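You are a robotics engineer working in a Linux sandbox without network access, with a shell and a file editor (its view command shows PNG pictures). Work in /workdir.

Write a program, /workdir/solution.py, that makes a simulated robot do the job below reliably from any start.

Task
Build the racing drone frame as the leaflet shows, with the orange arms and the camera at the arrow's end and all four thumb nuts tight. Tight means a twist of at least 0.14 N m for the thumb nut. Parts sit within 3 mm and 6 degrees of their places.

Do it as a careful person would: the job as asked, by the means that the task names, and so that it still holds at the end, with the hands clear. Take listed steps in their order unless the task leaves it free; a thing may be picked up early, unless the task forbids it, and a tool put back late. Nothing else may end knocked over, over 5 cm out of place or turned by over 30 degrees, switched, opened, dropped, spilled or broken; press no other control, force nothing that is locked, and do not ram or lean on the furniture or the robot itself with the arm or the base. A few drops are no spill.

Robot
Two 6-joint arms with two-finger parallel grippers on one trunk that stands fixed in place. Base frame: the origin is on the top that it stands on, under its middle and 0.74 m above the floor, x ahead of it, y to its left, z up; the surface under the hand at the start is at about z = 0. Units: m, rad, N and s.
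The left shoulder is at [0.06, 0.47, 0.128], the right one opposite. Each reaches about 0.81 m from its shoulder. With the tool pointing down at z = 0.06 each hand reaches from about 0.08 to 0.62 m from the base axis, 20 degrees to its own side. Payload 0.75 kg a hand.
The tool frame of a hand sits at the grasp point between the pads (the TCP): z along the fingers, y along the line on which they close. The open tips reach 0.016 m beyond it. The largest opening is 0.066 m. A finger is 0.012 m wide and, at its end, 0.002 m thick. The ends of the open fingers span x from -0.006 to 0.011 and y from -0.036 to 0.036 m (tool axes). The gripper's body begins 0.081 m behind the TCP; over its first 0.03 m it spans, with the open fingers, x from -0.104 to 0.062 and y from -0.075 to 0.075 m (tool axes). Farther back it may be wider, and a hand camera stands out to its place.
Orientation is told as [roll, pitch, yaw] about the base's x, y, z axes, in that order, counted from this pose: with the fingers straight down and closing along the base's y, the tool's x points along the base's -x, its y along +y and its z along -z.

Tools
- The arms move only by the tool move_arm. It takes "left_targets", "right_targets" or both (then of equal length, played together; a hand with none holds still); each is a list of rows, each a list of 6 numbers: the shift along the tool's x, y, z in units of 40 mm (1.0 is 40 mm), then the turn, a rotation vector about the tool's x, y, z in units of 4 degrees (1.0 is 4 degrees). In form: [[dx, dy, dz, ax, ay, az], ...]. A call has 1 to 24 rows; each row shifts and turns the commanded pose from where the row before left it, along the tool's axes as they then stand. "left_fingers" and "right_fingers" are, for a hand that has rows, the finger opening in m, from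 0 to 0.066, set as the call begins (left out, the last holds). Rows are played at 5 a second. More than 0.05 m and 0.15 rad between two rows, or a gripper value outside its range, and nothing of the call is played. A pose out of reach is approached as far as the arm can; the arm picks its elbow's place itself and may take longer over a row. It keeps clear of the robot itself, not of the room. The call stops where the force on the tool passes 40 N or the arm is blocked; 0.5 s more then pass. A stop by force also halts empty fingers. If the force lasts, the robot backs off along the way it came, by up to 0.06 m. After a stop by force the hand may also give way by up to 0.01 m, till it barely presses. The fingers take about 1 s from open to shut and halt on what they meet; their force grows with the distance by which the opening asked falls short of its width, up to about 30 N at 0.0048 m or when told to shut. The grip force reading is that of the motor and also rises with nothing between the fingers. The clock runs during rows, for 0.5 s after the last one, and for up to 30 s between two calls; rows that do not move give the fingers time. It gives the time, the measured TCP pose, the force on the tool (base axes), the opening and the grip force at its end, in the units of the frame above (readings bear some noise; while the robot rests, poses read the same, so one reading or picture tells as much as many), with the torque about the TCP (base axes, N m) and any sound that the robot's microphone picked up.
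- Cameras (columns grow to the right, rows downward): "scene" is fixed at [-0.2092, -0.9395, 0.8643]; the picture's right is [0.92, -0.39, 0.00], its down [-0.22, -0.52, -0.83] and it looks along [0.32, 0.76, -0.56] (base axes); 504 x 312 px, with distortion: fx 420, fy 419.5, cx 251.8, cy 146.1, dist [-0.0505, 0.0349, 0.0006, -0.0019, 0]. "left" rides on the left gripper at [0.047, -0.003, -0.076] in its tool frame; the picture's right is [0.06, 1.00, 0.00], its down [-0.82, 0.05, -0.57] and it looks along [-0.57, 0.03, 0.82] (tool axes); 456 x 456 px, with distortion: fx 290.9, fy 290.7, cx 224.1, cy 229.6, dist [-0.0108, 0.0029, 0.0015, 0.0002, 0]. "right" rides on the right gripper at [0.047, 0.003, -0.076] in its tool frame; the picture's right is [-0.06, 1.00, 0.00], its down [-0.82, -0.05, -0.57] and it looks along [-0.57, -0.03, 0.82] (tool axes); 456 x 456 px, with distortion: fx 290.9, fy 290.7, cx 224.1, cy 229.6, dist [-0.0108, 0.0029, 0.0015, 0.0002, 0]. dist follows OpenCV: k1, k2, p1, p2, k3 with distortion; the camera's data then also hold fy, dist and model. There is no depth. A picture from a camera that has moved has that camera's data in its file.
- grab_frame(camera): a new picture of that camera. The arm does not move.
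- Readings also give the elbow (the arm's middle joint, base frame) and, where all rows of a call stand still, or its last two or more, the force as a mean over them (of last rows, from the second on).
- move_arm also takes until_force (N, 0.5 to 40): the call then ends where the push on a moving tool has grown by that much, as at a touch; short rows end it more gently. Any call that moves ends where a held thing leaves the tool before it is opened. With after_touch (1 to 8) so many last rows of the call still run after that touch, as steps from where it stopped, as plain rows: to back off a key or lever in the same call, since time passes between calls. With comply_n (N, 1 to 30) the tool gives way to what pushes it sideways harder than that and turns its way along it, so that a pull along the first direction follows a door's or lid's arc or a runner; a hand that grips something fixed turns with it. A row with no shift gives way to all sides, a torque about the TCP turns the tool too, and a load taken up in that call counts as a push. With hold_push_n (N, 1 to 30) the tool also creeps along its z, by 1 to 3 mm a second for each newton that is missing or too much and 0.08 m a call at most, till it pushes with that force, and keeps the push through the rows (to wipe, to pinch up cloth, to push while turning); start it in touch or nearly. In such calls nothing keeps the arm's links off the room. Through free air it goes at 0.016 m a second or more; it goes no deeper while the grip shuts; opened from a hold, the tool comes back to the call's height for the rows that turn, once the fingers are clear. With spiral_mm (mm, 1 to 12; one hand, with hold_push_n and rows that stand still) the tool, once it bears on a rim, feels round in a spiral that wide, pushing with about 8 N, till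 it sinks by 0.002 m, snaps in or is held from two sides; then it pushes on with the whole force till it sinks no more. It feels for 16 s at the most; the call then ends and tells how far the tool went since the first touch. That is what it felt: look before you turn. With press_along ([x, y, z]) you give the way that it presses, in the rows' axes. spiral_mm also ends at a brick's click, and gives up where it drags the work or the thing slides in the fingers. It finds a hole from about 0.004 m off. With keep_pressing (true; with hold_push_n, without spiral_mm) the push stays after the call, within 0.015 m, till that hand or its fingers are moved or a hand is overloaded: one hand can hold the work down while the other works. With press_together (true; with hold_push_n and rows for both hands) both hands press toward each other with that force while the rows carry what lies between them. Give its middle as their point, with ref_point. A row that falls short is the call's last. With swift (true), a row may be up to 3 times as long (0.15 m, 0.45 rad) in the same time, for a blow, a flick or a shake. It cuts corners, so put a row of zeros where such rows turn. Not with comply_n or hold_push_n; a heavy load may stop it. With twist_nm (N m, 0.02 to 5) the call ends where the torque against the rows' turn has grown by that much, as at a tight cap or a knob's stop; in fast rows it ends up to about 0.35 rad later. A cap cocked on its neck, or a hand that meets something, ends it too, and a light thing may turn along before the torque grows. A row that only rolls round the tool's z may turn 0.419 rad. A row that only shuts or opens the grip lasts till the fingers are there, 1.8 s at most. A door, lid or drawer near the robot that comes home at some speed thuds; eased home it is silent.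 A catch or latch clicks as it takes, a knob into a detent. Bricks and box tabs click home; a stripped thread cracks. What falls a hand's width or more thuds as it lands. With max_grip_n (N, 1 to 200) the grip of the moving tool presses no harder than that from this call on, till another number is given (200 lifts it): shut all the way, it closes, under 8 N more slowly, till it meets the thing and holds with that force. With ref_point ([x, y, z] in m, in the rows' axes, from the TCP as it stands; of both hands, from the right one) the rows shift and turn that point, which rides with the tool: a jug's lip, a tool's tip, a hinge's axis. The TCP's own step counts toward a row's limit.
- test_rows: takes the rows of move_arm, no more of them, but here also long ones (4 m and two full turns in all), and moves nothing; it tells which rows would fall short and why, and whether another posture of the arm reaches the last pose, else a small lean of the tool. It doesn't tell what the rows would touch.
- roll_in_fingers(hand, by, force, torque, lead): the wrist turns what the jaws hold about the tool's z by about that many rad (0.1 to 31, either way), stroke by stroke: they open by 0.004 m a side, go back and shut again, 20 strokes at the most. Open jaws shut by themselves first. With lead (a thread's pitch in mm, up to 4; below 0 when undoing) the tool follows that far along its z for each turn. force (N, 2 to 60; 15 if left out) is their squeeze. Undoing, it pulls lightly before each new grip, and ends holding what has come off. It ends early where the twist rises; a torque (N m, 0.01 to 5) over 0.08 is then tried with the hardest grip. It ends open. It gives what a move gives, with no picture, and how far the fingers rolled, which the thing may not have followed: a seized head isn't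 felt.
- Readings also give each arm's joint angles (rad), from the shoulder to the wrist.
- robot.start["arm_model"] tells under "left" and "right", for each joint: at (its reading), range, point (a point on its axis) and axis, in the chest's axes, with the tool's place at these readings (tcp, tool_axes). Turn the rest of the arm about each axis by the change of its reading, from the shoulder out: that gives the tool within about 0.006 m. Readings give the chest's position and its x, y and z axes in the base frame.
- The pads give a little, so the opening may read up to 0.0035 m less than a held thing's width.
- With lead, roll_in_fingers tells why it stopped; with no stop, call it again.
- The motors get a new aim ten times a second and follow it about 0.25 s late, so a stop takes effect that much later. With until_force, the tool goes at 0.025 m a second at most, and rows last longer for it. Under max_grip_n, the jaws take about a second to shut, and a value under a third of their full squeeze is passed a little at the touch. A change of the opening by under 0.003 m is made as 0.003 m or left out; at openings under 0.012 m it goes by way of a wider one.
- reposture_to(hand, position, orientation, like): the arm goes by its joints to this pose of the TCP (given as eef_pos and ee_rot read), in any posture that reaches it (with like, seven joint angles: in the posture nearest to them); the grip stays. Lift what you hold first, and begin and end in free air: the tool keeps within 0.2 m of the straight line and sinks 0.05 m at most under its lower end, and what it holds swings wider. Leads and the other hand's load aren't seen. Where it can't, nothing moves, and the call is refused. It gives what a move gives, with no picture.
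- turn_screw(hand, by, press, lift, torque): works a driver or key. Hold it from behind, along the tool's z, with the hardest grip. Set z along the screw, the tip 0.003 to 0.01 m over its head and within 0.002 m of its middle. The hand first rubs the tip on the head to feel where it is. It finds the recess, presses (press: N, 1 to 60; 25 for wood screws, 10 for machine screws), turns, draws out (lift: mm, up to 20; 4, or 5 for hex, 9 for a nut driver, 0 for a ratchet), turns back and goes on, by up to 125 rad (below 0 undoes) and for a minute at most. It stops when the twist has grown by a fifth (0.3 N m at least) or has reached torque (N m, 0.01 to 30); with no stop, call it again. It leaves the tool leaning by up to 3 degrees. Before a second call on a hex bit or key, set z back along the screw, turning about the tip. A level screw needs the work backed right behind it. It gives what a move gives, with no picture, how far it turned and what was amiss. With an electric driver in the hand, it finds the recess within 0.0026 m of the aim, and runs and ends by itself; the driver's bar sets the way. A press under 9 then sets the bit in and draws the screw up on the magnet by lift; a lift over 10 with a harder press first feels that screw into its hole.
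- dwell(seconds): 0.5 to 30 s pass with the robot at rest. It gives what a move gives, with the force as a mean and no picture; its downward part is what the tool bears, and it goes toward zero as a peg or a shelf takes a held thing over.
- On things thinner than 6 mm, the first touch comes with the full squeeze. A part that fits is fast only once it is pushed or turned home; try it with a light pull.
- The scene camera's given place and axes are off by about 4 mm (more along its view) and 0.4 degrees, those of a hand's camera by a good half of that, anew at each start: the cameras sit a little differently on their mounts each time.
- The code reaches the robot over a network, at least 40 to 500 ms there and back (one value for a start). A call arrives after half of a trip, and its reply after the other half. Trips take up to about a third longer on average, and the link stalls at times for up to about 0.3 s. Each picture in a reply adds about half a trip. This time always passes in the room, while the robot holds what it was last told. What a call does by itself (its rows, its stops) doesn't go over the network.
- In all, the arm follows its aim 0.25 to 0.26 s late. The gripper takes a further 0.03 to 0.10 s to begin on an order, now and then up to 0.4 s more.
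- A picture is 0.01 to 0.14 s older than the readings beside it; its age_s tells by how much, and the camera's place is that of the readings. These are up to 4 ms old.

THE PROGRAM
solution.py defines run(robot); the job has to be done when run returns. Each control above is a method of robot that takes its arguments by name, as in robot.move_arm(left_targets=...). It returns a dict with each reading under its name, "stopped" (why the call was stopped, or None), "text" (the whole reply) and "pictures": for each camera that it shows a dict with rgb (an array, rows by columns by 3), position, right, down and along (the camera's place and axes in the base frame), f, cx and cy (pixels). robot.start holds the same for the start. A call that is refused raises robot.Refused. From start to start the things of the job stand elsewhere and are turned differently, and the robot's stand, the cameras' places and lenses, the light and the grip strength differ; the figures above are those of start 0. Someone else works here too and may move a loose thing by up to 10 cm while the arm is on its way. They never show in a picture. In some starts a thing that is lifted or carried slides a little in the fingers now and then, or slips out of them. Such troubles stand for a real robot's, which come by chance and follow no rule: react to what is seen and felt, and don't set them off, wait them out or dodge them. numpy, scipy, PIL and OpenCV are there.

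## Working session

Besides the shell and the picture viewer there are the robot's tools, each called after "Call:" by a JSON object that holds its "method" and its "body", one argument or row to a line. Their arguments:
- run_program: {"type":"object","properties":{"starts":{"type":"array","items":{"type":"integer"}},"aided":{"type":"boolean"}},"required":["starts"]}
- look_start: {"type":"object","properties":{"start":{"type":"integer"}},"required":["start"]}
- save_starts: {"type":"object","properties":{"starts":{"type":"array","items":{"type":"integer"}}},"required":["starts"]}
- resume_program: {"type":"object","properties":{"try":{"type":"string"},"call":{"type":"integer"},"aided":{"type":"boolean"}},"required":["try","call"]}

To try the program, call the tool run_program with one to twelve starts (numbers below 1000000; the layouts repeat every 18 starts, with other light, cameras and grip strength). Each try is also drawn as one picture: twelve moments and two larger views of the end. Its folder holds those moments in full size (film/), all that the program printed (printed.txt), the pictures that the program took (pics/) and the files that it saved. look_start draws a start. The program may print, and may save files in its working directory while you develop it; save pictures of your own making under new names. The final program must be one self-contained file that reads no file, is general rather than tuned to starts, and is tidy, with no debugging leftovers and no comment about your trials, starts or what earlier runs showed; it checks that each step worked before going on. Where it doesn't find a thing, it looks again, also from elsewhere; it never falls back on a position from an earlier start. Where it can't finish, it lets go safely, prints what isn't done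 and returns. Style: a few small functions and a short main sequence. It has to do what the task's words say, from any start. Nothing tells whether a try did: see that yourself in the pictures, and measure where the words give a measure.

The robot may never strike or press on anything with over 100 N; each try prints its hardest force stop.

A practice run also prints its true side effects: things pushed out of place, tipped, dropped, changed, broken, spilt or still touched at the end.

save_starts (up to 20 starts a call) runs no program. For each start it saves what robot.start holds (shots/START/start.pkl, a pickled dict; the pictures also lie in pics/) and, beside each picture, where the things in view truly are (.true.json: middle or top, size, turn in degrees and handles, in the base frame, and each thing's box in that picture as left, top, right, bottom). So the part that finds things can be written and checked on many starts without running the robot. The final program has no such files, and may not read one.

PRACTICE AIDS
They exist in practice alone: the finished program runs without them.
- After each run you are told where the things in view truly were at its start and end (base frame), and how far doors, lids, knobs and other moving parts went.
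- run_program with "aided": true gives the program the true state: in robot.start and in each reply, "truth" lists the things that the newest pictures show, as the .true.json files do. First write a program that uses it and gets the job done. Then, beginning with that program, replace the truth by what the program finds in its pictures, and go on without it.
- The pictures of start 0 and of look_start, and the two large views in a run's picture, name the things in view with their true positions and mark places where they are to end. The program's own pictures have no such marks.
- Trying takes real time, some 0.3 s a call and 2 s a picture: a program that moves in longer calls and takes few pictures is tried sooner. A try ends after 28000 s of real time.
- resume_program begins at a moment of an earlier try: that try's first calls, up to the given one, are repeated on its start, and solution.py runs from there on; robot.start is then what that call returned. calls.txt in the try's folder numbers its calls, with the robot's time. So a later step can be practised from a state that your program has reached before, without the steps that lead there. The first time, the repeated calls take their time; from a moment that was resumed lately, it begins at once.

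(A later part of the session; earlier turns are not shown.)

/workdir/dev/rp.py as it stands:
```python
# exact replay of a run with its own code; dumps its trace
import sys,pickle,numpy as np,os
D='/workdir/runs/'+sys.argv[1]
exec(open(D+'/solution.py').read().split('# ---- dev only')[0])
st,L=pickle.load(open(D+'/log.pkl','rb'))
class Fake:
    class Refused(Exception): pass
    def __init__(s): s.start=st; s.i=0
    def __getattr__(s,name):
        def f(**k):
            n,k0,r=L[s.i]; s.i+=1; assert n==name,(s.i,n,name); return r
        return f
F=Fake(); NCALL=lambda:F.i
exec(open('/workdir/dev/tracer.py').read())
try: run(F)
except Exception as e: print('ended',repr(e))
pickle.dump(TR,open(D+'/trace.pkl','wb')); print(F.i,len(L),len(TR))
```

Call:
{"method": "run_program", "body": {
  "starts": [110,114,116,118],
  "aided": true
}}

```text
start 110: the program ran to its end; ended at 1544 s after 1254 calls; force stops 0; side effects: none; picture: runs/020_start110/film.png
truly, at the start (base frame, m): bottom plate middle [0.312, 0.039, 0.025], turned -80.0 degrees; motor arm middle [0.156, 0.245, 0.021], turned 79.0 degrees; motor arm middle [0.267, 0.177, 0.021], turned -70.0 degrees; motor arm middle [0.348, 0.221, 0.021], turned -85.0 degrees; motor arm middle [0.431, 0.23, 0.021], turned 85.0 degrees; camera deck middle [0.312, -0.088, 0.011], turned 81.0 degrees; top plate middle [0.169, -0.092, 0.008], turned 90.0 degrees; spacer middle [0.098, -0.088, 0.012], turned -154.0 degrees; spacer middle [0.262, -0.272, 0.012], turned -128.0 degrees; spacer middle [0.289, -0.183, 0.012], turned 26.0 degrees; spacer middle [0.403, -0.055, 0.012], turned -128.0 degrees; thumb nut middle [0.318, -0.273, 0.007], turned -83.0 degrees; thumb nut middle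 [0.205, -0.27, 0.007], turned -75.0 degrees; thumb nut middle [0.362, -0.185, 0.007], turned -93.0 degrees; thumb nut middle [0.474, -0.228, 0.007], turned -97.0 degrees; video antenna middle [0.43, -0.435, 0.023], turned -90.0 degrees
truly, at the end (base frame, m): bottom plate middle [0.211, 0.023, 0.025], turned -143.0 degrees; motor arm middle [0.142, 0.021, 0.023], turned 172.0 degrees; motor arm middle [0.229, 0.089, 0.023], turned 86.0 degrees; motor arm middle [0.301, 0.001, 0.023], turned -6.0 degrees; motor arm middle [0.213, -0.068, 0.023], turned -94.0 degrees; camera deck middle [0.216, 0.018, 0.024], turned -143.0 degrees; top plate middle [0.221, 0.011, 0.048], turned -143.0 degrees; spacer middle [0.215, -0.034, 0.028], turned 172.0 degrees; thumb nut middle [0.227, 0.055, 0.049], turned -146.0 degrees; thumb nut middle [0.176, 0.016, 0.049], turned -125.0 degrees; thumb nut middle [0.266, 0.004, 0.049], turned 138.0 degrees; thumb nut middle [0.215, -0.034, 0.049], turned -158.0 degrees; video plug middle [0.195, 0.659, 0.007], turned -90.0 degrees; racing frame leaflet middle [0.576, 0.015, 0.133], turned -90.0 degrees; push-on propeller middle [0.253, -0.435, 0.008], turned -95.0 degrees
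Trying again: the thumb nut slipped from the fingers.
Trying again: the thumb nut is not where it should be.
Traceback (most recent call last):
  File "solution.py", line 1371, in find_lost
    bench.scan(hand, lost, toppled=True)
    ~~~~~~~~~~^^^^^^^^^^^^^^^^^^^^^^^^^^
  File "solution.py", line 1536, in scan
    _scan(s,hand,kinds,toppled); ev('scan',hand,hand.pose(),'lost:',[p for p in s.parts if not p.quality])
    ~~~~~^^^^^^^^^^^^^^^^^^^^^^
  File "solution.py", line 935, in scan
    self.admit(hand, *find)
    ~~~~~~~~~~^^^^^^^^^^^^^
  File "solution.py", line 943, in admit
    area = footprint(alike[0].shape, T)
                     ~~~~~^^^
IndexError: list index out of range
calls 1254 pics 251 real 2339 cpu 147

start 114: the program ran to its end; ended at 643 s after 399 calls; force stops 0; side effects: none; picture: runs/020_start114/film.png
truly, at the start (base frame, m): bottom plate middle [0.373, 0.173, 0.025], turned 14.0 degrees; motor arm middle [0.226, 0.241, 0.021], turned 72.0 degrees; motor arm middle [0.317, 0.365, 0.021], turned -74.0 degrees; motor arm middle [0.397, 0.377, 0.021], turned -100.0 degrees; motor arm middle [0.469, 0.336, 0.021], turned 77.0 degrees; camera deck middle [0.415, -0.065, 0.011], turned -7.0 degrees; top plate middle [0.191, 0.014, 0.008], turned 41.0 degrees; spacer middle [0.308, -0.157, 0.012], turned -19.0 degrees; spacer middle [0.3, 0.001, 0.012], turned 83.0 degrees; spacer middle [0.491, -0.032, 0.012], turned -21.0 degrees; spacer middle [0.371, -0.22, 0.012], turned 160.0 degrees; thumb nut middle [0.269, -0.192, 0.007], turned 46.0 degrees; thumb nut middle [0.326, -0.202, 0.007], turned -82.0 degrees; thumb nut middle [0.489, -0.165, 0.007], turned -117.0 degrees; thumb nut middle [0.317, -0.081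, 0.007], turned -51.0 degrees; push-on propeller middle [0.361, -0.335, 0.008], turned -98.0 degrees
truly, at the end (base frame, m): bottom plate middle [0.208, -0.018, 0.033], turned 3.0 degrees; motor arm middle [0.226, 0.241, 0.021], turned 72.0 degrees; motor arm middle [0.317, 0.365, 0.021], turned -74.0 degrees; motor arm middle [0.397, 0.377, 0.021], turned -100.0 degrees; motor arm middle [0.469, 0.336, 0.021], turned 77.0 degrees; camera deck middle [0.415, -0.065, 0.011], turned -7.0 degrees; top plate middle [0.19, 0.014, 0.008], turned 41.0 degrees; spacer middle [0.308, -0.157, 0.012], turned -19.0 degrees; spacer middle [0.301, -0.002, 0.012], turned 179.0 degrees; spacer middle [0.491, -0.032, 0.012], turned -21.0 degrees; spacer middle [0.371, -0.22, 0.012], turned 160.0 degrees; thumb nut middle [0.269, -0.192, 0.007], turned 46.0 degrees; thumb nut middle [0.326, -0.202, 0.007], turned -82.0 degrees; thumb nut middle [0.489, -0.165, 0.007], turned -117.0 degrees; thumb nut middle [0.422, -0.177, 0.007], turned 127.0 degrees; propeller duct middle [0.286, -0.45, 0.013], turned -90.0 degrees
Trying again: the top plate is not where it should be.
Giving up: the top plate is not to be found. Not done: fit the orange arm, fit the orange arm, fit the white arm, fit the white arm, fit the camera deck, fit the spacer, fit the spacer, fit the spacer, fit the spacer, fit the top plate, fit the thumb nut, run it down, fit the thumb nut, run it down, fit the thumb nut, run it down, fit the thumb nut, run it down, tighten thumb nut 1, tighten thumb nut 3, tighten thumb nut 2, tighten thumb nut 4.
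calls 399 pics 113 real 589 cpu 132

start 116: the program ran to its end; ended at 1467 s after 1145 calls; force stops 0; side effects: none; picture: runs/020_start116/film.png
truly, at the start (base frame, m): bottom plate middle [0.18, -0.051, 0.025], turned 56.0 degrees; motor arm middle [0.127, 0.187, 0.021], turned 101.0 degrees; motor arm middle [0.217, 0.249, 0.021], turned -65.0 degrees; motor arm middle [0.333, 0.261, 0.021], turned -65.0 degrees; motor arm middle [0.42, 0.207, 0.021], turned 86.0 degrees; camera deck middle [0.268, -0.2, 0.011], turned 81.0 degrees; top plate middle [0.325, 0.053, 0.008], turned 84.0 degrees; spacer middle [0.302, -0.019, 0.012], turned 53.0 degrees; spacer middle [0.337, -0.089, 0.012], turned 179.0 degrees; spacer middle [0.057, -0.088, 0.012], turned -152.0 degrees; spacer middle [0.437, -0.284, 0.012], turned -143.0 degrees; thumb nut middle [0.122, -0.224, 0.007], turned -84.0 degrees; thumb nut middle [0.238, -0.353, 0.007], turned -95.0 degrees; thumb nut middle [0.208, -0.285, 0.007], turned -62.0 degrees; thumb nut middle [0.317, -0.324, 0.007], turned -114.0 degrees; racing frame leaflet middle [0.577, -0.003, 0.133], turned -90.0 degrees
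truly, at the end (base frame, m): bottom plate middle [0.203, -0.017, 0.025], turned 58.0 degrees; motor arm middle [0.21, -0.086, 0.023], turned -74.0 degrees; motor arm middle [0.267, 0.01, 0.023], turned 13.0 degrees; motor arm middle [0.111, -0.026, 0.023], turned -167.0 degrees; motor arm middle [0.17, 0.068, 0.023], turned 106.0 degrees; camera deck middle [0.197, -0.013, 0.024], turned 58.0 degrees; top plate middle [0.189, -0.009, 0.048], turned -32.0 degrees; spacer middle [0.18, 0.035, 0.028], turned -123.0 degrees; thumb nut middle [0.145, -0.019, 0.049], turned -134.0 degrees; thumb nut middle [0.234, 0.001, 0.049], turned -12.0 degrees; thumb nut middle [0.199, -0.053, 0.049], turned 174.0 degrees; thumb nut middle [0.18, 0.036, 0.049], turned -59.0 degrees; push-on propeller middle [0.253, -0.435, 0.008], turned -95.0 degrees; push-on propeller middle [0.311, -0.435, 0.008], turned -98.0 degrees; propeller duct middle [0.236, -0.55, 0.013], turned -90.0 degrees; push-on propeller middle [0.195, -0.435, 0.008], turned -84.0 degrees
Trying again: the fingers missed the top plate.
Trying again: the top plate does not go over the bolts.
Trying again: the bottom plate is not where it should be.
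The frame is built and its four thumb nuts are tight.
calls 1145 pics 254 real 1983 cpu 142

start 118: the program ran to its end; ended at 514 s after 262 calls; force stops 0; side effects: none; picture: runs/020_start118/film.png
truly, at the start (base frame, m): bottom plate middle [0.422, 0.137, 0.025], turned 127.0 degrees; motor arm middle [0.164, 0.306, 0.021], turned 106.0 degrees; motor arm middle [0.249, 0.297, 0.021], turned -74.0 degrees; motor arm middle [0.386, 0.422, 0.021], turned -101.0 degrees; motor arm middle [0.49, 0.353, 0.021], turned 85.0 degrees; camera deck middle [0.447, -0.066, 0.011], turned 24.0 degrees; top plate middle [0.199, 0.073, 0.008], turned 123.0 degrees; spacer middle [0.302, 0.017, 0.012], turned -168.0 degrees; spacer middle [0.304, -0.03, 0.012], turned 47.0 degrees; spacer middle [0.45, -0.207, 0.012], turned -93.0 degrees; spacer middle [0.28, 0.085, 0.012], turned -79.0 degrees; thumb nut middle [0.209, -0.151, 0.007], turned 39.0 degrees; thumb nut middle [0.31, -0.073, 0.007], turned -119.0 degrees; thumb nut middle [0.252, -0.176, 0.007], turned -87.0 degrees; thumb nut middle [0.547, -0.102, 0.007], turned -90.0 degrees; push-on propeller middle [0.361, -0.285, 0.008], turned -98.0 degrees
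truly, at the end (base frame, m): bottom plate middle [0.214, 0.002, 0.025], turned 91.0 degrees; motor arm middle [0.255, -0.055, 0.023], turned -45.0 degrees; motor arm middle [0.254, 0.058, 0.023], turned 44.0 degrees; motor arm middle [0.143, -0.055, 0.023], turned -135.0 degrees; motor arm middle [0.43, 0.275, 0.022], turned 52.0 degrees; top plate middle [0.369, 0.275, 0.008], turned 90.0 degrees; spacer middle [0.302, 0.017, 0.012], turned -168.0 degrees; spacer middle [0.369, 0.026, 0.012], turned 33.0 degrees; thumb nut middle [0.209, -0.151, 0.007], turned 39.0 degrees; thumb nut middle [0.252, -0.176, 0.007], turned -87.0 degrees; thumb nut middle [0.547, -0.102, 0.007], turned -90.0 degrees; propeller duct middle [0.286, -0.4, 0.013], turned -90.0 degrees; ducted drone frame middle [0.365, -0.585, 0.016], turned -90.0 degrees; propeller duct middle [0.414, -0.4, 0.013], turned -90.0 degrees; push-on propeller middle [0.245, -0.285, 0.008], turned -84.0 degrees; push-on propeller middle [0.303, -0.285, 0.008], turned -95.0 degrees
Trying again: stopped in row 9 (left hand): the held thing left the tool; the commanded pose is now the measured one.
Giving up: the white arm is not to be found. Not done: fit the white arm, fit the camera deck, fit the spacer, fit the spacer, fit the spacer, fit the spacer, fit the top plate, fit the thumb nut, run it down, fit the thumb nut, run it down, fit the thumb nut, run it down, fit the thumb nut, run it down, tighten thumb nut 1, tighten thumb nut 3, tighten thumb nut 2, tighten thumb nut 4.
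calls 262 pics 84 real 532 cpu 163
```

View /workdir/runs/020_start116/film.png

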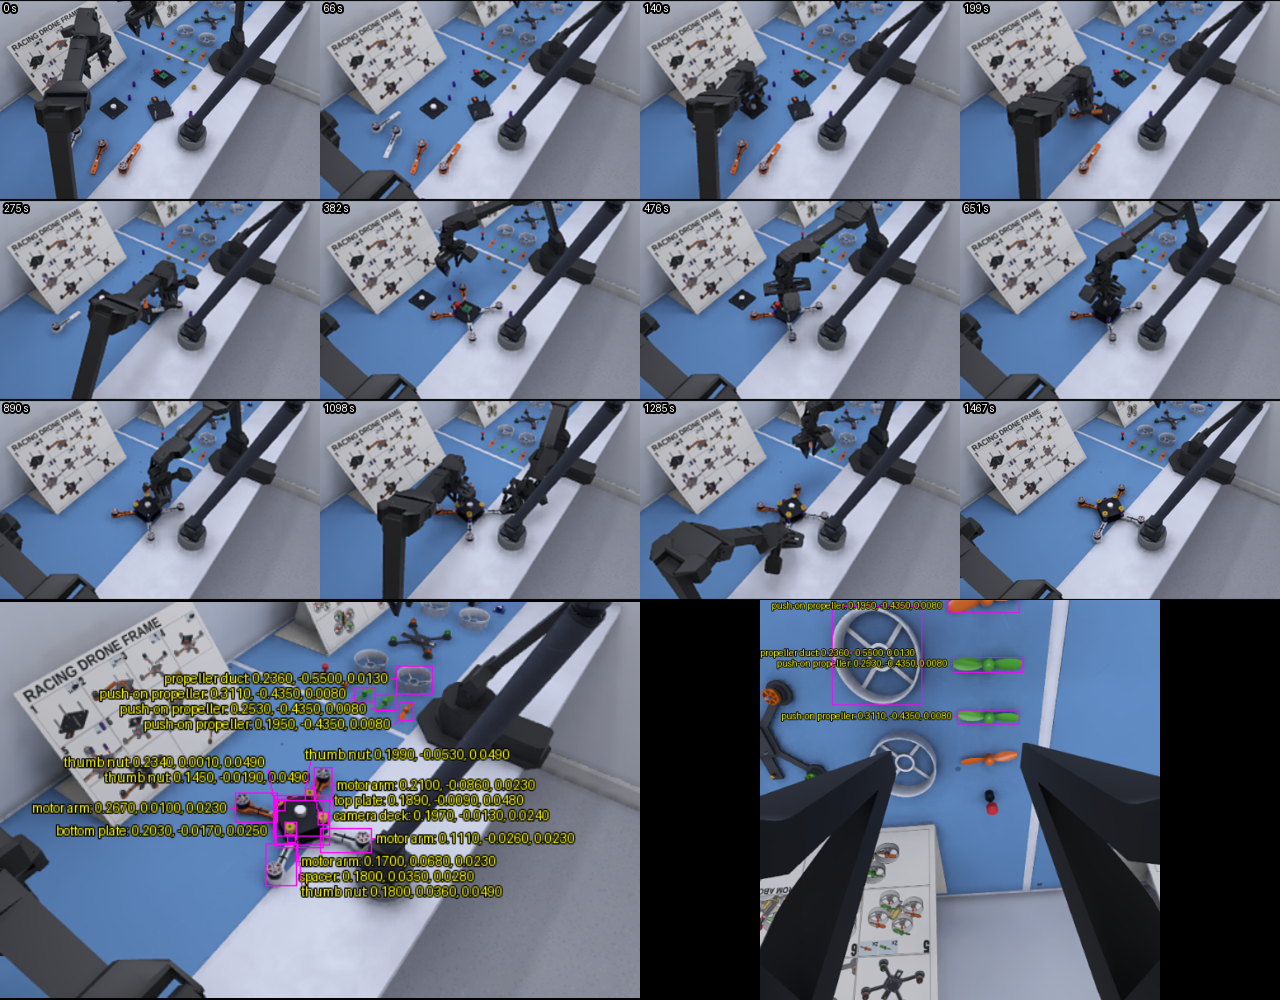

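```bash
cd /workdir && grep -n "fit_part  top plate" runs/020_start116/events.txt; awk '/fit_part  top plate/{f=1} f' runs/020_start116/events.txt | cut -c1-170 | head -120
```

```text
300: 377 > fit_part  top plate (0.0 0.0 40.0|0.00 0.00 0.00)
311: 393 > fit_part  top plate (0.0 0.0 40.0|0.00 0.00 0.00)
360: 463 > fit_part  top plate (0.0 0.0 40.0|0.00 0.00 0.00)
384: 498 > fit_part  top plate (0.0 0.0 40.0|0.00 0.00 0.00)
 377 > fit_part  top plate (0.0 0.0 40.0|0.00 0.00 0.00)
 377 > pick  plan(top plate#10 left at (393.7 48.4 0.1|-0.00 -0.00 -0.01) grasp (0.0 0.0 21.5|0.00 3.14 0.00) goal (200.8 2.0 40.4|0.00 -0.00 0.02))
 381      see l top plate#10 0.984 moved 1.3 -1.0 -2.6|2 -3 1
 383      SURPRISE top plate#10
 383      see l top plate#10 0.943 moved -14.0 7.1 1.0|2 2 -4
 388      settle 4 1.563
 389 ! pick the fingers missed the top plate
 389 ! fit_part the fingers missed the top plate
 389 > free_hands 
 393      SURPRISE orange arm#2
 393 scan left (357.8 63.9 200.2|-0.00 -2.89 0.03) lost: []
 393 > fit_part  top plate (0.0 0.0 40.0|0.00 0.00 0.00)
 393 > pick  plan(top plate#10 right at (360.3 -14.2 -0.2|-0.00 -0.00 -0.05) grasp (0.0 0.0 21.5|0.00 3.14 0.00) goal (200.8 2.0 40.5|0.00 -0.00 0.01))
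 396      see r top plate#10 0.961 moved 0.9 0.8 -2.8|3 -4 -1
 398      see r top plate#10 0.941 moved 0.4 0.3 1.3|-1 -1 2
 403      settle 4 0.426
 406      see r top plate#10 0.878 moved 0.6 -0.0 0.1|-4 1 1
 406 > mount  plan(top plate#10 right at (360.1 -12.3 18.1|-0.00 0.00 1.52) grasp (0.0 0.0 21.5|0.00 3.14 0.00) goal (200.5 2.0 40.5|0.00 -0.00 0.01))
 408      see r bottom plate#0 0.697 moved -6.2 -2.1 -5.1|-10 15 -1
 408      see r top plate#10 0.878 moved -0.0 -0.0 0.0|1 -0 -1
 408 > thread_on  right top plate#10 (0.0 -0.0 40.0|0.00 -0.00 -0.00)
 410      see r bottom plate#0 0.951 moved -0.4 -0.0 -0.3|-0 0 -0
 410      see r top plate#10 0.871 moved -0.0 -0.0 0.0|0 -0 -0
 413      see r bottom plate#0 0.830 moved -0.6 0.3 2.4|1 -3 0
 413      see r top plate#10 0.792 moved 0.1 0.0 -0.0|0 -4 -0
 417      see r bottom plate#0 0.850 moved -0.2 0.2 0.7|2 -4 -0
 417      see r top plate#10 0.806 moved 0.0 -0.0 0.0|-2 -2 -0
 417 < thread_on right top plate#10 (0.0 -0.0 40.0|0.00 -0.00 -0.00) = False
 417 > thread_on  right top plate#10 (0.0 -0.0 40.0|0.00 -0.00 -0.00)
 419      see r bottom plate#0 0.905 moved 0.0 -0.5 -0.5|-2 -0 -0
 419      see r top plate#10 0.842 moved 0.0 -0.0 0.0|-1 -1 -0
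 422      see r bottom plate#0 0.789 moved 0.3 0.1 1.0|1 -1 -1
 422      see r top plate#10 0.797 moved -0.0 -0.0 0.0|-1 -1 -0
 429      see r bottom plate#0 0.822 moved -0.4 0.3 -0.4|1 -0 -1
 429      see r top plate#10 0.791 moved 0.0 -0.0 0.0|-0 -1 -0
 429 < thread_on right top plate#10 (0.0 -0.0 40.0|0.00 -0.00 -0.00) = False
 429 > thread_on  right top plate#10 (0.0 -0.0 40.0|0.00 -0.00 -0.00)
 431      see r bottom plate#0 0.944 moved 0.2 -0.2 -0.1|-1 -1 -0
 431      see r top plate#10 0.845 moved 0.0 -0.0 0.0|-0 -1 -0
 434      see r bottom plate#0 0.828 moved -0.0 0.4 -0.2|2 -1 -0
 434      see r top plate#10 0.786 moved 0.0 0.0 0.0|0 -1 -0
 440      see r bottom plate#0 0.852 moved -0.5 -0.6 -0.5|-1 -2 1
 440      see r top plate#10 0.783 moved 0.0 -0.0 0.0|-1 -0 -0
 440 < thread_on right top plate#10 (0.0 -0.0 40.0|0.00 -0.00 -0.00) = False
 440 > thread_on  right top plate#10 (0.0 -0.0 40.0|0.00 -0.00 -0.00)
 442      SURPRISE bottom plate#0
 442      see r bottom plate#0 0.894 moved -0.1 11.5 0.1|0 -1 -3
 442      see r top plate#10 0.859 moved 0.0 -0.0 0.0|-1 -0 0
 445      see r bottom plate#0 0.858 moved -0.2 -3.2 0.4|-6 -2 -13
 445      see r top plate#10 0.799 moved -0.0 -0.0 0.0|-0 -0 0
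 454      see r bottom plate#0 0.798 moved 0.1 -1.3 -0.7|-5 -2 4
 454      see r top plate#10 0.825 moved -0.0 0.0 0.1|0 0 0
 454 < thread_on right top plate#10 (0.0 -0.0 40.0|0.00 -0.00 -0.00) = False
 454 ! mount the top plate does not go over the bolts
 454 ! fit_part the top plate does not go over the bolts
 454 > free_hands 
 454 > put  right top plate#10 (395.0 -25.0 0.0|-0.00 -0.00 -1.57)
 456      see r top plate#10 0.820 moved 0.0 0.0 0.0|0 1 0
 458 > let_go  right top plate#10 None (395.0 -25.0 0.0|-0.00 -0.00 -1.57) [2.4  2.4  0.2  0.   0.   0.04]
 461      see r top plate#10 0.941 moved -0.1 -0.5 0.1|0 5 1
 463 > fit_part  top plate (0.0 0.0 40.0|0.00 0.00 0.00)
 463 > pick  plan(top plate#10 right at (394.9 -26.9 0.0|0.00 -0.00 -1.57) grasp (0.0 0.0 21.5|0.00 3.14 0.00) goal (198.7 12.7 40.6|0.01 -0.00 -3.13))
 465      see r top plate#10 0.955 moved 0.5 0.7 -0.4|2 -6 0
 467      see r top plate#10 0.954 moved -0.4 0.6 0.5|1 0 -0
 472      settle 4 3.133
 475      see r top plate#10 0.879 moved -0.4 0.0 0.2|5 2 3
 475 > mount  plan(top plate#10 right at (392.0 -27.1 17.7|-0.00 0.01 0.01) grasp (0.0 0.0 21.5|0.00 3.14 0.00) goal (198.7 12.7 40.7|0.01 -0.00 -3.13))
 478      see r bottom plate#0 0.490 moved -2.5 9.8 0.1|28 5 2
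 478      see r top plate#10 0.738 moved -0.0 0.0 0.1|1 1 0
 478 > thread_on  right top plate#10 (-0.0 0.0 40.0|-0.00 0.00 3.14)
 480      see r bottom plate#0 0.394 moved -0.0 -0.0 0.0|-0 -0 -0
 480      see r top plate#10 0.712 moved -0.0 0.0 -0.0|1 -0 0
 480 ! thread_on the bottom plate is not where it should be
 480 ! thread_on the bottom plate is not where it should be
 480 ! mount the bottom plate is not where it should be
 480 ! fit_part the bottom plate is not where it should be
 480 > free_hands 
 480 > put  right top plate#10 (395.0 -50.0 0.0|0.00 0.00 0.00)
 483      see r top plate#10 0.939 moved 0.0 0.0 0.0|-1 -1 -0
 485 > let_go  right top plate#10 None (395.0 -50.0 0.0|0.00 0.00 0.00) [2.4  2.4  0.2  0.   0.   0.04]
 488      see r top plate#10 0.964 moved 0.2 -1.9 -2.4|-12 2 -4
 493 scan left (194.2 13.4 190.5|-0.01 -2.90 0.00) lost: [bottom plate#0]
 495 scan left (197.3 10.6 183.9|2.13 -2.07 0.26) lost: [bottom plate#0]
 498 scan left (198.4 14.6 194.6|-2.10 -2.06 -0.28) lost: []
 498 > fit_part  top plate (0.0 0.0 40.0|0.00 0.00 0.00)
 498 > pick  plan(top plate#10 right at (393.9 -46.5 -0.1|0.00 -0.00 -0.00) grasp (0.0 0.0 21.5|0.00 3.14 0.00) goal (200.5 2.4 40.0|-0.00 0.00 1.58))
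 501      see r top plate#10 0.964 moved 1.1 -0.6 -2.4|-1 -2 0
 503      see r top plate#10 0.956 moved -0.1 0.6 1.1|0 1 0
 506      settle 2 0.660
 509      see r top plate#10 0.919 moved 0.3 0.1 0.1|-1 4 1
 509 > mount  plan(top plate#10 right at (394.4 -46.4 22.3|-0.00 0.00 -0.00) grasp (0.0 0.0 21.5|0.00 3.14 0.00) goal (200.5 2.4 40.0|-0.00 0.00 1.58))
 511      see r bottom plate#0 0.987 moved -1.1 0.8 0.8|3 2 1
 511      see r top plate#10 0.890 moved -0.0 0.0 0.1|0 -1 0
 511 > thread_on  right top plate#10 (-0.0 -0.0 40.0|0.00 0.00 1.57)
 513      see r bottom plate#0 0.952 moved 0.4 0.1 0.6|3 -1 -1
 513      see r top plate#10 0.916 moved 0.0 -0.0 -0.0|0 0 -0
 516      see r bottom plate#0 0.933 moved -0.5 0.5 1.0|2 4 -0
 516      see r top plate#10 0.860 moved -0.0 0.0 -0.0|-1 -0 -0
 519      see r bottom plate#0 0.715 moved -0.3 0.4 0.3|0 1 -4
 519      see r top plate#10 0.785 moved -0.0 0.0 -0.0|-0 -0 -0
 519 < thread_on right top plate#10 (-0.0 -0.0 40.0|0.00 0.00 1.57) = True
 519 > press_home  right top plate#10 (-0.0 -0.0 40.0|0.00 0.00 1.57)
 519      offset top plate#10 [ 0.88 -0.2   4.33 -0.   -0.    0.  ]
 521      see r bottom plate#0 0.887 moved 0.0 -0.1 -0.4|-3 -0 -0
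 521      see r top plate#10 0.855 moved 0.0 -0.0 -0.0|0 0 0
 524      see r bottom plate#0 0.805 moved -0.4 0.7 0.6|2 1 -3
 524      see r top plate#10 0.822 moved -0.0 -0.0 0.0|0 -0 -0
 524      offset top plate#10 [ 0.88 -0.35 -1.77  0.    0.   -0.  ]
 524 > let_go  right top plate#10 bottom plate#0 (-0.0 -0.0 40.0|0.00 0.00 1.57) [1.   0.6  1.   0.02 0.03 0.03]
 527      see r bottom plate#0 0.914 moved 0.8 -0.1 -2.4|-2 -3 0
 527      see r top plate#10 0.800 moved 0.2 -0.3 -0.8|-4 -5 -8
 527 > fit_part  thumb nut (32.0 32.0 43.0|0.00 0.00 0.79)
 527 > pick  plan(thumb nut#11 right at (243.4 -350.8 -0.0|-0.00 0.00 -0.01) grasp (0.0 0.0 20.5|0.00 3.14 0.00) goal (232.1 34.8 43.0|-0.00 0.00 0.80))
 530      see r thumb nut#11 0.980 moved 1.0 1.8 0.6|5 -2 100
 532      see r thumb nut#11 0.939 moved 0.6 0.3 0.4|1 -3 -97
 537      settle 4 1.038
 540      see r thumb nut#11 0.896 moved 0.1 0.1 -0.1|-1 -8 -13
 540 > mount  plan(thumb nut#11 right at (244.6 -350.7 25.4|-0.00 -0.00 -1.98) grasp (0.0 0.0 20.5|0.00 3.14 0.00) goal (232.0 34.6 43.0|-0.00 0.00 0.80))
 543      see r bottom plate#0 0.875 moved -0.8 0.4 0.5|-1 5 2
 543      see r thumb nut#11 0.867 moved -0.1 0.1 -0.0|-5 -1 -28
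```

```bash
cd /workdir/dev && export OMP_NUM_THREADS=1 OPENBLAS_NUM_THREADS=1; (python rp.py 020_start116 > /tmp/rp116.txt 2>&1; python rp.py 020_start118 > /tmp/rp118.txt 2>&1) & 
cd /workdir/dev; export OMP_NUM_THREADS=1 OPENBLAS_NUM_THREADS=1; (python rp.py 020_start110 > /tmp/rp110.txt 2>&1; python rp.py 020_start114 > /tmp/rp114.txt 2>&1) &
cd /workdir; cut -c1-200 runs/020_start114/events.txt | head -130; cat dev/c2.py dev/lg.py
```

```text
   3 scan left (354.6 480.0 235.1|-0.71 -2.75 -0.08) lost: [bottom plate#0 orange arm#1 orange arm#2 white arm#4 camera deck#5 spacer#6 spacer#7 spacer#8 spacer#9 top plate#10 thumb nut#11 thumb nut#1
   5 scan left (381.9 274.4 261.0|-1.42 -2.54 -0.21) lost: [orange arm#2 spacer#8 spacer#9 top plate#10 thumb nut#11 thumb nut#12 thumb nut#13 thumb nut#14]
   7 scan left (361.8 181.1 250.1|0.02 -2.88 -0.00) lost: [spacer#9 top plate#10 thumb nut#11 thumb nut#12 thumb nut#13 thumb nut#14]
  10 scan left (180.9 62.8 250.6|2.60 -1.50 0.36) lost: [spacer#9 thumb nut#11 thumb nut#12 thumb nut#13 thumb nut#14]
  13 scan left (198.9 240.5 251.2|1.45 -2.52 0.20) lost: [spacer#9 thumb nut#11 thumb nut#12 thumb nut#13 thumb nut#14]
  16 scan right (356.3 -482.1 245.8|0.70 -2.78 0.09) lost: [spacer#9 thumb nut#12 thumb nut#13 thumb nut#14]
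  18 scan right (377.1 -260.6 251.4|1.61 -2.45 0.26) lost: [thumb nut#14]
  20 scan right (363.3 -180.2 250.3|0.01 -2.90 0.01) lost: []
  23 scan right (182.6 -59.6 248.2|-2.61 -1.51 -0.37) lost: []
  26 scan right (199.0 -238.9 254.3|-1.45 -2.51 -0.22) lost: []
  26 > place_plate 
  26 < choose_site = (200.0 0.0 0.0|-0.00 -0.00 -1.57)
  26 > park  [top plate#10 thumb nut#14]
  26 > pick  plan(thumb nut#14 right at (314.9 -79.4 0.1|-0.00 -0.00 0.05) grasp (0.0 0.0 20.5|0.00 3.14 0.00) goal (420.0 -175.0 0.0|0.00 0.00 0.00))
  29      see r thumb nut#14 0.941 moved 2.5 -2.1 1.5|-5 -4 -63
  31      see r thumb nut#14 0.927 moved 0.4 0.2 0.4|1 -1 56
  35      settle 3 1.095
  38      see r thumb nut#14 0.845 moved 0.2 0.1 0.4|17 -12 -26
  38 > put  right thumb nut#14 (420.0 -175.0 0.0|0.00 0.00 0.00)
  41      see r thumb nut#14 0.868 moved -0.0 -0.0 0.0|-0 3 -11
  43 > let_go  right thumb nut#14 None (420.0 -175.0 0.0|0.00 0.00 0.00) [2.4  2.4  0.2  0.   0.   0.04]
  46      see r thumb nut#14 0.980 moved 0.4 -0.1 0.4|1 -1 -17
  46 > park  [top plate#10]
  46 > pick  plan(spacer#8 left at (296.4 2.1 0.1|-0.00 0.00 -0.16) grasp (0.0 0.0 27.0|0.00 3.14 0.00) goal (295.0 0.0 0.0|0.00 0.00 0.00))
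  49      see l spacer#8 0.879 moved -0.8 1.2 0.6|2 -3 -25
  51      see l spacer#8 0.804 moved 0.3 0.2 0.7|0 -0 25
  56      settle 4 0.968
  59      see l spacer#8 1.000 moved 0.4 0.0 1.9|-1 -20 -1
  59 > put  left spacer#8 (295.0 0.0 0.0|0.00 0.00 0.00)
  61      see l spacer#8 1.000 moved -0.3 -0.0 0.7|1 -1 0
  63 > let_go  left spacer#8 None (295.0 0.0 0.0|0.00 0.00 0.00) [2.4  2.4  0.2  0.   0.   0.04]
  66      see l spacer#8 0.802 moved -0.3 -0.9 0.7|-2 -3 -3
  66 > park  [top plate#10]
  66 > pick  plan(spacer#8 right at (295.1 -0.7 0.0|-0.00 -0.00 -0.00) grasp (0.0 0.0 27.0|0.00 3.14 0.00) goal (295.0 0.0 0.0|0.00 0.00 0.00))
  70      see r spacer#8 0.952 moved 2.9 0.3 1.9|-1 -3 3
  72      see r spacer#8 0.877 moved -0.1 -0.1 1.2|-2 1 6
  76      settle 3 0.697
  79      see r spacer#8 1.000 moved -0.1 -0.0 1.5|-6 -19 -0
  79 > put  right spacer#8 (295.0 0.0 0.0|0.00 0.00 0.00)
  81      see r spacer#8 1.000 moved -0.3 0.0 0.6|2 -1 0
  83 > let_go  right spacer#8 None (295.0 0.0 0.0|0.00 0.00 0.00) [2.4  2.4  0.2  0.   0.   0.04]
  86      see r spacer#8 0.804 moved 1.9 -0.8 0.8|1 -2 -1
  86 > park  [top plate#10]
  86 > pick  plan(spacer#8 right at (297.0 -0.5 0.0|0.00 -0.00 -0.00) grasp (0.0 0.0 27.0|0.00 3.14 0.00) goal (295.0 0.0 0.0|0.00 0.00 0.00))
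  88      see r spacer#8 0.879 moved 0.3 0.0 0.3|1 0 5
  90      see r spacer#8 0.838 moved -0.6 0.5 0.5|2 1 1
  95      settle 4 0.899
  98      see r spacer#8 1.000 moved -0.7 -0.0 1.1|-2 -21 -0
  98 > put  right spacer#8 (295.0 0.0 0.0|0.00 0.00 0.00)
 100      see r spacer#8 1.000 moved -0.3 0.0 0.6|1 -0 0
 102 > let_go  right spacer#8 None (295.0 0.0 0.0|0.00 0.00 0.00) [2.4  2.4  0.2  0.   0.   0.04]
 105      see r spacer#8 0.830 moved 0.5 -0.5 0.9|2 -1 8
 105 > park  [top plate#10]
 105 > pick  plan(spacer#8 right at (296.2 -0.1 0.0|0.00 -0.00 0.01) grasp (0.0 0.0 27.0|0.00 3.14 0.00) goal (295.0 0.0 0.0|0.00 0.00 0.00))
 107      see r spacer#8 0.982 moved 0.8 0.1 0.5|1 -1 6
 109      see r spacer#8 0.931 moved -0.4 1.0 0.6|2 0 6
 111      settle 1 0.380
 114      see r spacer#8 1.000 moved -0.5 0.0 0.9|1 -17 0
 114 > put  right spacer#8 (295.0 0.0 0.0|0.00 0.00 0.00)
 116      see r spacer#8 0.997 moved -0.2 0.0 0.5|1 -1 0
 120 > let_go  right spacer#8 None (295.0 0.0 0.0|0.00 0.00 0.00) [2.4  2.4  0.2  0.   0.   0.04]
 123      see r spacer#8 0.866 moved 2.2 0.3 0.9|2 -3 2
 123 > park  [top plate#10]
 123 > pick  plan(spacer#8 left at (297.6 0.3 0.0|0.00 -0.00 0.00) grasp (0.0 0.0 27.0|0.00 3.14 0.00) goal (295.0 0.0 0.0|0.00 0.00 0.00))
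 126      see l spacer#8 0.880 moved -1.3 0.4 1.0|1 0 2
 128      see l spacer#8 0.812 moved 0.5 0.4 1.1|1 -2 -3
 133      settle 4 1.904
 136      see l spacer#8 1.000 moved -0.1 -0.0 1.2|10 -22 0
 136 > put  left spacer#8 (295.0 0.0 0.0|0.00 0.00 0.00)
 138      see l spacer#8 1.000 moved -0.2 0.0 0.5|1 -1 0
 140 > let_go  left spacer#8 None (295.0 0.0 0.0|0.00 0.00 0.00) [2.4  2.4  0.2  0.   0.   0.04]
 143      see l spacer#8 0.831 moved -0.4 0.4 0.9|-1 -1 0
 143 > park  [top plate#10]
 143 > pick  plan(spacer#8 left at (295.6 0.2 0.0|-0.00 -0.00 0.00) grasp (0.0 0.0 27.0|0.00 3.14 0.00) goal (295.0 0.0 0.0|0.00 0.00 0.00))
 146      see l spacer#8 0.919 moved 0.8 0.5 0.8|2 -0 -3
 148      see l spacer#8 0.870 moved -0.3 -0.1 0.8|0 0 -10
 151      settle 2 1.017
 154      see l spacer#8 0.996 moved -0.5 -0.0 1.4|-6 -18 -0
 154 > put  left spacer#8 (295.0 0.0 0.0|0.00 0.00 0.00)
 157      see l spacer#8 1.000 moved -0.3 -0.0 0.6|2 1 1
 159 > let_go  left spacer#8 None (295.0 0.0 0.0|0.00 0.00 0.00) [2.4  2.4  0.2  0.   0.   0.04]
 162      see l spacer#8 0.793 moved -0.1 0.0 0.6|-1 -2 -1
 162 > park  [top plate#10]
 162 > pick  plan(spacer#8 right at (296.1 -0.3 0.0|-0.00 -0.00 -0.00) grasp (0.0 0.0 27.0|0.00 3.14 0.00) goal (295.0 0.0 0.0|0.00 0.00 0.00))
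 166      see r spacer#8 0.961 moved 1.7 0.5 1.6|-1 -2 2
 168      see r spacer#8 0.894 moved 0.1 -0.6 2.0|-3 1 2
 172      settle 3 1.302
 175      see r spacer#8 0.942 moved 0.1 -0.0 1.3|-0 -21 0
 175 > put  right spacer#8 (295.0 0.0 0.0|0.00 0.00 0.00)
 177      see r spacer#8 1.000 moved -0.2 -0.0 0.5|1 -1 0
 179 > let_go  right spacer#8 None (295.0 0.0 0.0|0.00 0.00 0.00) [2.4  2.4  0.2  0.   0.   0.04]
 182      see r spacer#8 0.852 moved 0.8 0.1 0.9|3 -2 0
 182 > park  [top plate#10]
 182 > pick  plan(spacer#8 right at (295.8 -0.2 0.0|0.00 -0.00 0.00) grasp (0.0 0.0 27.0|0.00 3.14 0.00) goal (295.0 0.0 0.0|0.00 0.00 0.00))
 184      see r spacer#8 0.959 moved 0.2 -0.4 0.4|0 -1 6
 186      see r spacer#8 0.917 moved -0.4 0.6 0.7|2 -0 12
 191      settle 4 1.405
 194      see r spacer#8 1.000 moved -0.3 0.1 0.9|6 -17 -0
 194 > put  right spacer#8 (295.0 0.0 0.0|0.00 0.00 0.00)
 196      see r spacer#8 1.000 moved -0.2 0.0 0.5|1 -1 0
 200 > let_go  right spacer#8 None (295.0 0.0 0.0|0.00 0.00 0.00) [2.4  2.4  0.2  0.   0.   0.04]
 203      see r spacer#8 0.838 moved 0.6 1.0 1.0|2 -2 8
 203 > park  [top plate#10]
 203 > pick  plan(spacer#8 left at (296.4 1.1 0.0|0.00 -0.00 0.01) grasp (0.0 0.0 27.0|0.00 3.14 0.00) goal (295.0 0.0 0.0|0.00 0.00 0.00))
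 206      see l spacer#8 0.896 moved -0.3 0.8 1.0|1 -1 -1
 208      see l spacer#8 0.812 moved 0.2 -0.1 1.0|-1 -1 5
 212      settle 3 0.771
 215      see l spacer#8 1.000 moved -0.0 0.0 1.1|1 -19 0
 215 > put  left spacer#8 (295.0 0.0 0.0|0.00 0.00 0.00)
 217      see l spacer#8 0.984 moved -0.2 0.0 0.5|1 -1 0
 221 > let_go  left spacer#8 None (295.0 0.0 0.0|0.00 0.00 0.00) [2.4  2.4  0.2  0.   0.   0.04]
 224      see l spacer#8 0.778 moved 0.4 -0.8 1.2|-1 -1 -4
 224 > park  [top plate#10]
 224 > pick  plan(spacer#8 right at (296.4 -0.7 0.0|0.00 -0.00 -0.00) grasp (0.0 0.0 27.0|0.00 3.14 0.00) goal (295.0 0.0 0.0|0.00 0.00 0.00))
 227      see r spacer#8 0.939 moved -0.8 -0.5 1.6|-0 -0 1
 229      see r spacer#8 0.912 moved -0.1 0.7 0.9|2 -1 3
 232      settle 2 0.908
 235      see r spacer#8 0.985 moved -0.3 -0.0 0.9|-6 -17 -0
 235 > put  right spacer#8 (295.0 0.0 0.0|0.00 0.00 0.00)
 237      see r spacer#8 0.993 moved -0.2 0.0 0.4|0 0 0
 241 > let_go  right spacer#8 None (295.0 0.0 0.0|0.00 0.00 0.00) [2.4  2.4  0.2  0.   0.   0.04]
 244      see r spacer#8 0.894 moved 0.1 -0.1 1.1|2 -2 7
 244 > park  [top plate#10]
 244 > pick  plan(spacer#8 right at (295.8 -0.2 0.0|0.00 -0.00 0.01) grasp (0.0 0.0 27.0|0.00 3.14 0.00) goal (295.0 0.0 0.0|0.00 0.00 0.00))
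 246      see r spacer#8 0.920 moved 0.3 -0.7 0.2|0 0 4
 248      see r spacer#8 0.893 moved -0.3 0.9 0.6|3 -0 4
 251      settle 2 1.034
 254      see r spacer#8 1.000 moved -0.5 0.1 1.0|4 -16 -0
 254 > put  right spacer#8 (295.0 0.0 0.0|0.00 0.00 0.00)
 256      see r spacer#8 1.000 moved -0.2 0.0 0.5|-1 -1 -0
from ev import *
def ticks(v,items,up,box,sc,gain=1.3):
    x0,y0,x1,y1=box; A=np.array([[sc,0,-x0*sc],[0,sc,-y0*sc]],float); im=cv2.warpAffine(np.clip(v.rgb*gain,0,255).astype(np.uint8),A,(int((x1-x0)*sc),int((y1-y0)*sc)),flags=cv2.INTER_CUBIC)
    for i,(sh,Z) in enumerate(items):
        e=outline(v,sh,Z,items[:i]+items[i+1:],up)
        if not len(e.points): continue
        off,cl=edge_offsets(v,e,Z,3); p=v.pixels(apply(Z,e.points))
        for q,n,o,k in zip(p,e.normals,off,cl):
            a,b=(A@np.r_[q,1]),(A@np.r_[q+n*o,1])
            if k>.3: cv2.line(im,tuple((a*16).astype(int)),tuple((b*16).astype(int)),(255,255,0),1,cv2.LINE_AA,4)
            cv2.circle(im,tuple((a*16).astype(int)),20,(0,255,0) if k>.4 and abs(o)<1 else (255,0,0),-1,cv2.LINE_AA,4)
    return im
if __name__=='__main__':
    ims=[]
    for a in sys.argv[1:]:
        run,lo,ns=a.split(':'); ns=list(map(int,ns.split(',')))
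        def show(n,b,h,parts,v):
            if n in ns: ims.append(ticks(v,[(p.shape,p.seen_from(h)[0]) for p in parts],h.camera()[2,:3],(50,0,410,310),2.6))
        for o in replay(run,int(lo),max(ns),show):
            if o['n'] in ns: print(o['n'],o['what'],o['e'].round(2),o.get('match'),o.get('fmatch'))
    sheet(ims,cols=2)
import pickle,sys,numpy as np,cv2
sys.path.insert(0,'/workdir/dev')
from kin import *
np.set_printoptions(precision=4,suppress=True,linewidth=160)
def load(run):
    import glob
    return pickle.load(open(glob.glob(f'/workdir/runs/{run}*/log.pkl')[0],'rb'))
def sheet(ims,out='/workdir/dev/m.png',cols=3,sc=1.0,names=None):
    o=[]
    for i,im in enumerate(ims):
        im=np.ascontiguousarray(im[...,::-1]) if im.ndim==3 else cv2.cvtColor(im,cv2.COLOR_GRAY2BGR)
        im=cv2.resize(im,None,fx=sc,fy=sc,interpolation=cv2.INTER_CUBIC if sc>1 else cv2.INTER_AREA)
        cv2.putText(im,str(names[i] if names else i),(3,12),0,0.45,(0,255,255),1); o.append(im)
    h=max(i.shape[0] for i in o); w=max(i.shape[1] for i in o)
    o=[cv2.copyMakeBorder(i,0,h-i.shape[0],0,w-i.shape[1],0) for i in o]
    while len(o)%cols: o.append(np.zeros_like(o[0]))
    cv2.imwrite(out,np.vstack([np.hstack(o[i:i+cols]) for i in range(0,len(o),cols)]))
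```

View /workdir/runs/020_start114/film.png

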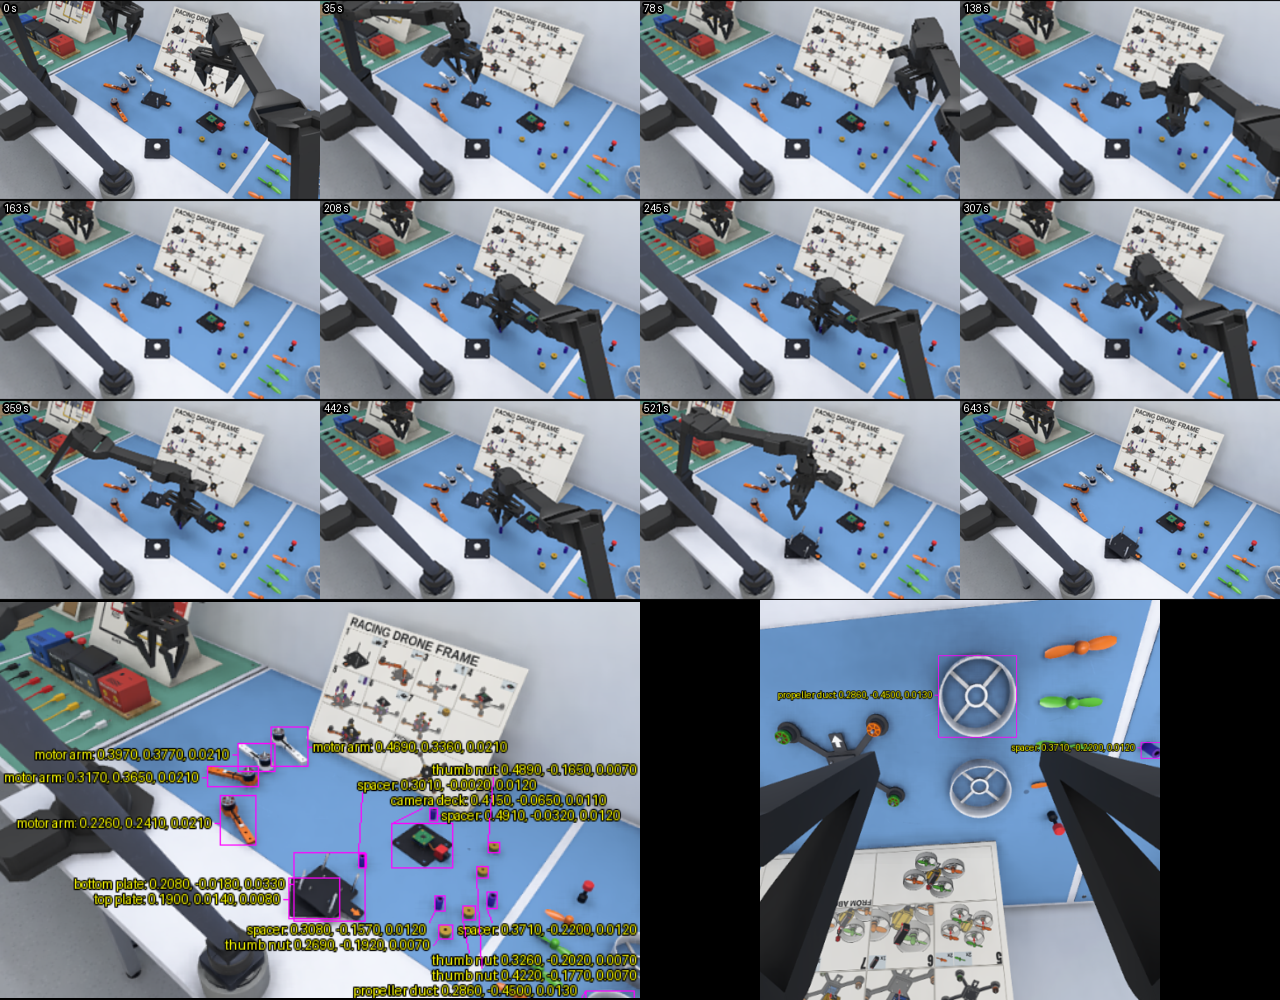

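```bash
cd /workdir; tail -48 runs/020_start118/events.txt | cut -c1-190; echo; grep -n "^ *[0-9]* !\|> tighten\|> fit_part" runs/020_start110/events.txt | cut -c1-120 | tail -22
```

```text
 180      see l bottom plate#0 0.963 moved -0.9 -0.4 0.1|-0 1 1
 180      see l white arm#3 0.665 moved 0.0 0.0 -0.1|1 -1 0
 186      see l bottom plate#0 0.995 moved -0.0 0.3 -0.1|0 1 -3
 186      see l white arm#3 0.700 moved 0.0 0.0 -0.1|0 -0 0
 186 < thread_on left white arm#3 (-32.0 -32.0 4.0|0.00 0.00 -2.36) = True
 186 > press_home  left white arm#3 (-32.0 -32.0 4.0|0.00 0.00 -2.36)
 186      offset white arm#3 [-0.87  0.22 37.98  0.    0.    0.  ]
 188      see l bottom plate#0 0.894 moved 0.4 0.4 1.7|6 -4 2
 188      see l white arm#3 0.769 moved 0.0 -0.0 -0.1|0 -1 0
 191      see l bottom plate#0 0.791 moved 0.4 0.6 0.8|1 -0 0
 191      see l white arm#3 0.769 moved 0.0 0.0 -0.1|0 -1 0
 191      offset white arm#3 [ 0.07  0.12 -2.3   0.   -0.   -0.  ]
 191 > let_go  left white arm#3 bottom plate#0 (-32.0 -32.0 4.0|0.00 0.00 -2.36) [1.   0.6  1.   0.02 0.03 0.03]
 194      see l bottom plate#0 0.942 moved -0.1 -0.3 -0.1|-1 1 -1
 194      see l white arm#3 0.773 moved 0.3 0.1 -3.3|-1 -4 -0
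 194 > fit_part  white arm (-32.0 32.0 4.0|0.00 0.00 2.36)
 194 > pick  plan(white arm#4 left at (485.7 320.2 1.0|0.03 -0.03 1.49) grasp (29.0 0.0 17.5|0.00 3.14 0.00) goal (167.8 31.4 4.5|-0.00 0.00 2.38))
 197      see l white arm#4 0.958 moved 1.8 -1.9 0.9|-7 -14 7
 199      see l white arm#4 0.886 moved 0.5 -0.4 -0.5|-1 -5 0
 204      settle 4 1.408
 207      see l white arm#4 0.790 moved 0.6 -0.3 0.2|3 -2 10
 207 > mount  plan(white arm#4 left at (487.1 320.5 22.8|0.04 -0.03 1.50) grasp (29.0 0.0 17.5|0.00 3.14 0.00) goal (168.1 31.2 4.5|-0.00 0.00 2.38))
 208 STOP stopped in row 9 (left hand): the held thing left the tool; the commanded pose is now the measured one
 208 ! mount stopped in row 9 (left hand): the held thing left the tool; the commanded pose is now the measured one
 208 ! fit_part stopped in row 9 (left hand): the held thing left the tool; the commanded pose is now the measured one
 208 > free_hands 
 213 scan right (165.8 -34.0 193.9|0.01 -2.91 -0.00) lost: [white arm#4]
 215 scan right (167.7 -33.0 187.7|2.10 -2.05 0.29) lost: [white arm#4]
 218 scan right (169.9 -29.9 189.4|-2.12 -2.06 -0.28) lost: [white arm#4]
 220 scan right (179.5 -58.2 246.2|-1.89 -2.25 -0.24) lost: [white arm#4]
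 223 scan left (182.1 62.6 249.9|1.91 -2.27 0.26) lost: [white arm#4]
 226 scan right (197.2 -240.4 253.7|-0.50 -2.86 -0.07) lost: [white arm#4]
 228 scan right (199.3 -237.7 252.8|-2.28 -1.90 -0.31) lost: [white arm#4]
 230 scan right (359.0 -179.1 247.8|0.99 -2.71 0.13) lost: [white arm#4]
 232 scan right (363.1 -178.8 245.1|-0.99 -2.71 -0.12) lost: [white arm#4]
 235 scan left (201.4 240.4 249.8|0.51 -2.85 0.05) lost: [white arm#4]
 237 scan left (201.3 237.1 253.8|2.28 -1.90 0.31) lost: [white arm#4]
 239 scan left (358.4 180.9 249.2|-0.99 -2.71 -0.13) lost: [white arm#4]
 241 scan left (364.0 178.4 245.3|0.99 -2.71 0.13) lost: [white arm#4]
 244 scan right (375.5 -270.2 254.1|2.27 -1.90 0.30) lost: [white arm#4]
 246 scan right (379.7 -268.5 248.8|0.51 -2.84 0.07) lost: [white arm#4]
 249 scan left (377.7 271.6 250.1|-2.26 -1.89 -0.31) lost: [white arm#4]
 251 scan left (379.8 268.1 248.8|-0.51 -2.84 -0.07) lost: [white arm#4]
 254 scan right (357.1 -479.5 252.1|1.65 -2.43 0.21) lost: [white arm#4]
 256 scan right (360.9 -479.9 248.0|-0.28 -2.86 -0.03) lost: [white arm#4]
 259 scan left (356.2 481.4 251.4|-1.65 -2.41 -0.21) lost: [white arm#4]
 261 scan left (360.3 480.1 249.2|0.28 -2.86 0.04) lost: [white arm#4]
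 261 > free_hands 

124: 174 > fit_part  white arm (-32.0 32.0 4.0|0.00 0.00 2.36)
153: 207 > fit_part  camera deck (0.0 0.0 13.0|0.00 0.00 0.00)
180: 236 > fit_part  spacer (32.0 32.0 16.0|0.00 0.00 0.79)
207: 266 > fit_part  spacer (32.0 -32.0 16.0|0.00 0.00 -0.79)
235: 298 > fit_part  spacer (-32.0 -32.0 16.0|-0.00 -0.00 -2.36)
263: 329 > fit_part  spacer (-32.0 32.0 16.0|0.00 0.00 2.36)
291: 358 > fit_part  top plate (0.0 0.0 40.0|0.00 0.00 0.00)
318: 387 > fit_part  thumb nut (32.0 32.0 43.0|0.00 0.00 0.79)
391: 472 > fit_part  thumb nut (32.0 -32.0 43.0|0.00 0.00 -0.79)
434: 532 > fit_part  thumb nut (-32.0 -32.0 43.0|-0.00 -0.00 -2.36)
475: 599 > fit_part  thumb nut (-32.0 32.0 43.0|0.00 0.00 2.36)
528: 687 > tighten  0
623: 893 > tighten  2
695: 980 > tighten  1
781:1066 > tighten  3
870:1181 ! torque_in_steps the thumb nut slipped from the fingers
871:1181 ! screw_down the thumb nut slipped from the fingers
872:1181 ! tighten the thumb nut slipped from the fingers
874:1185 > tighten  3
944:1247 ! grip_nut the thumb nut is not where it should be
945:1247 ! screw_down the thumb nut is not where it should be
946:1247 ! tighten the thumb nut is not where it should be
```

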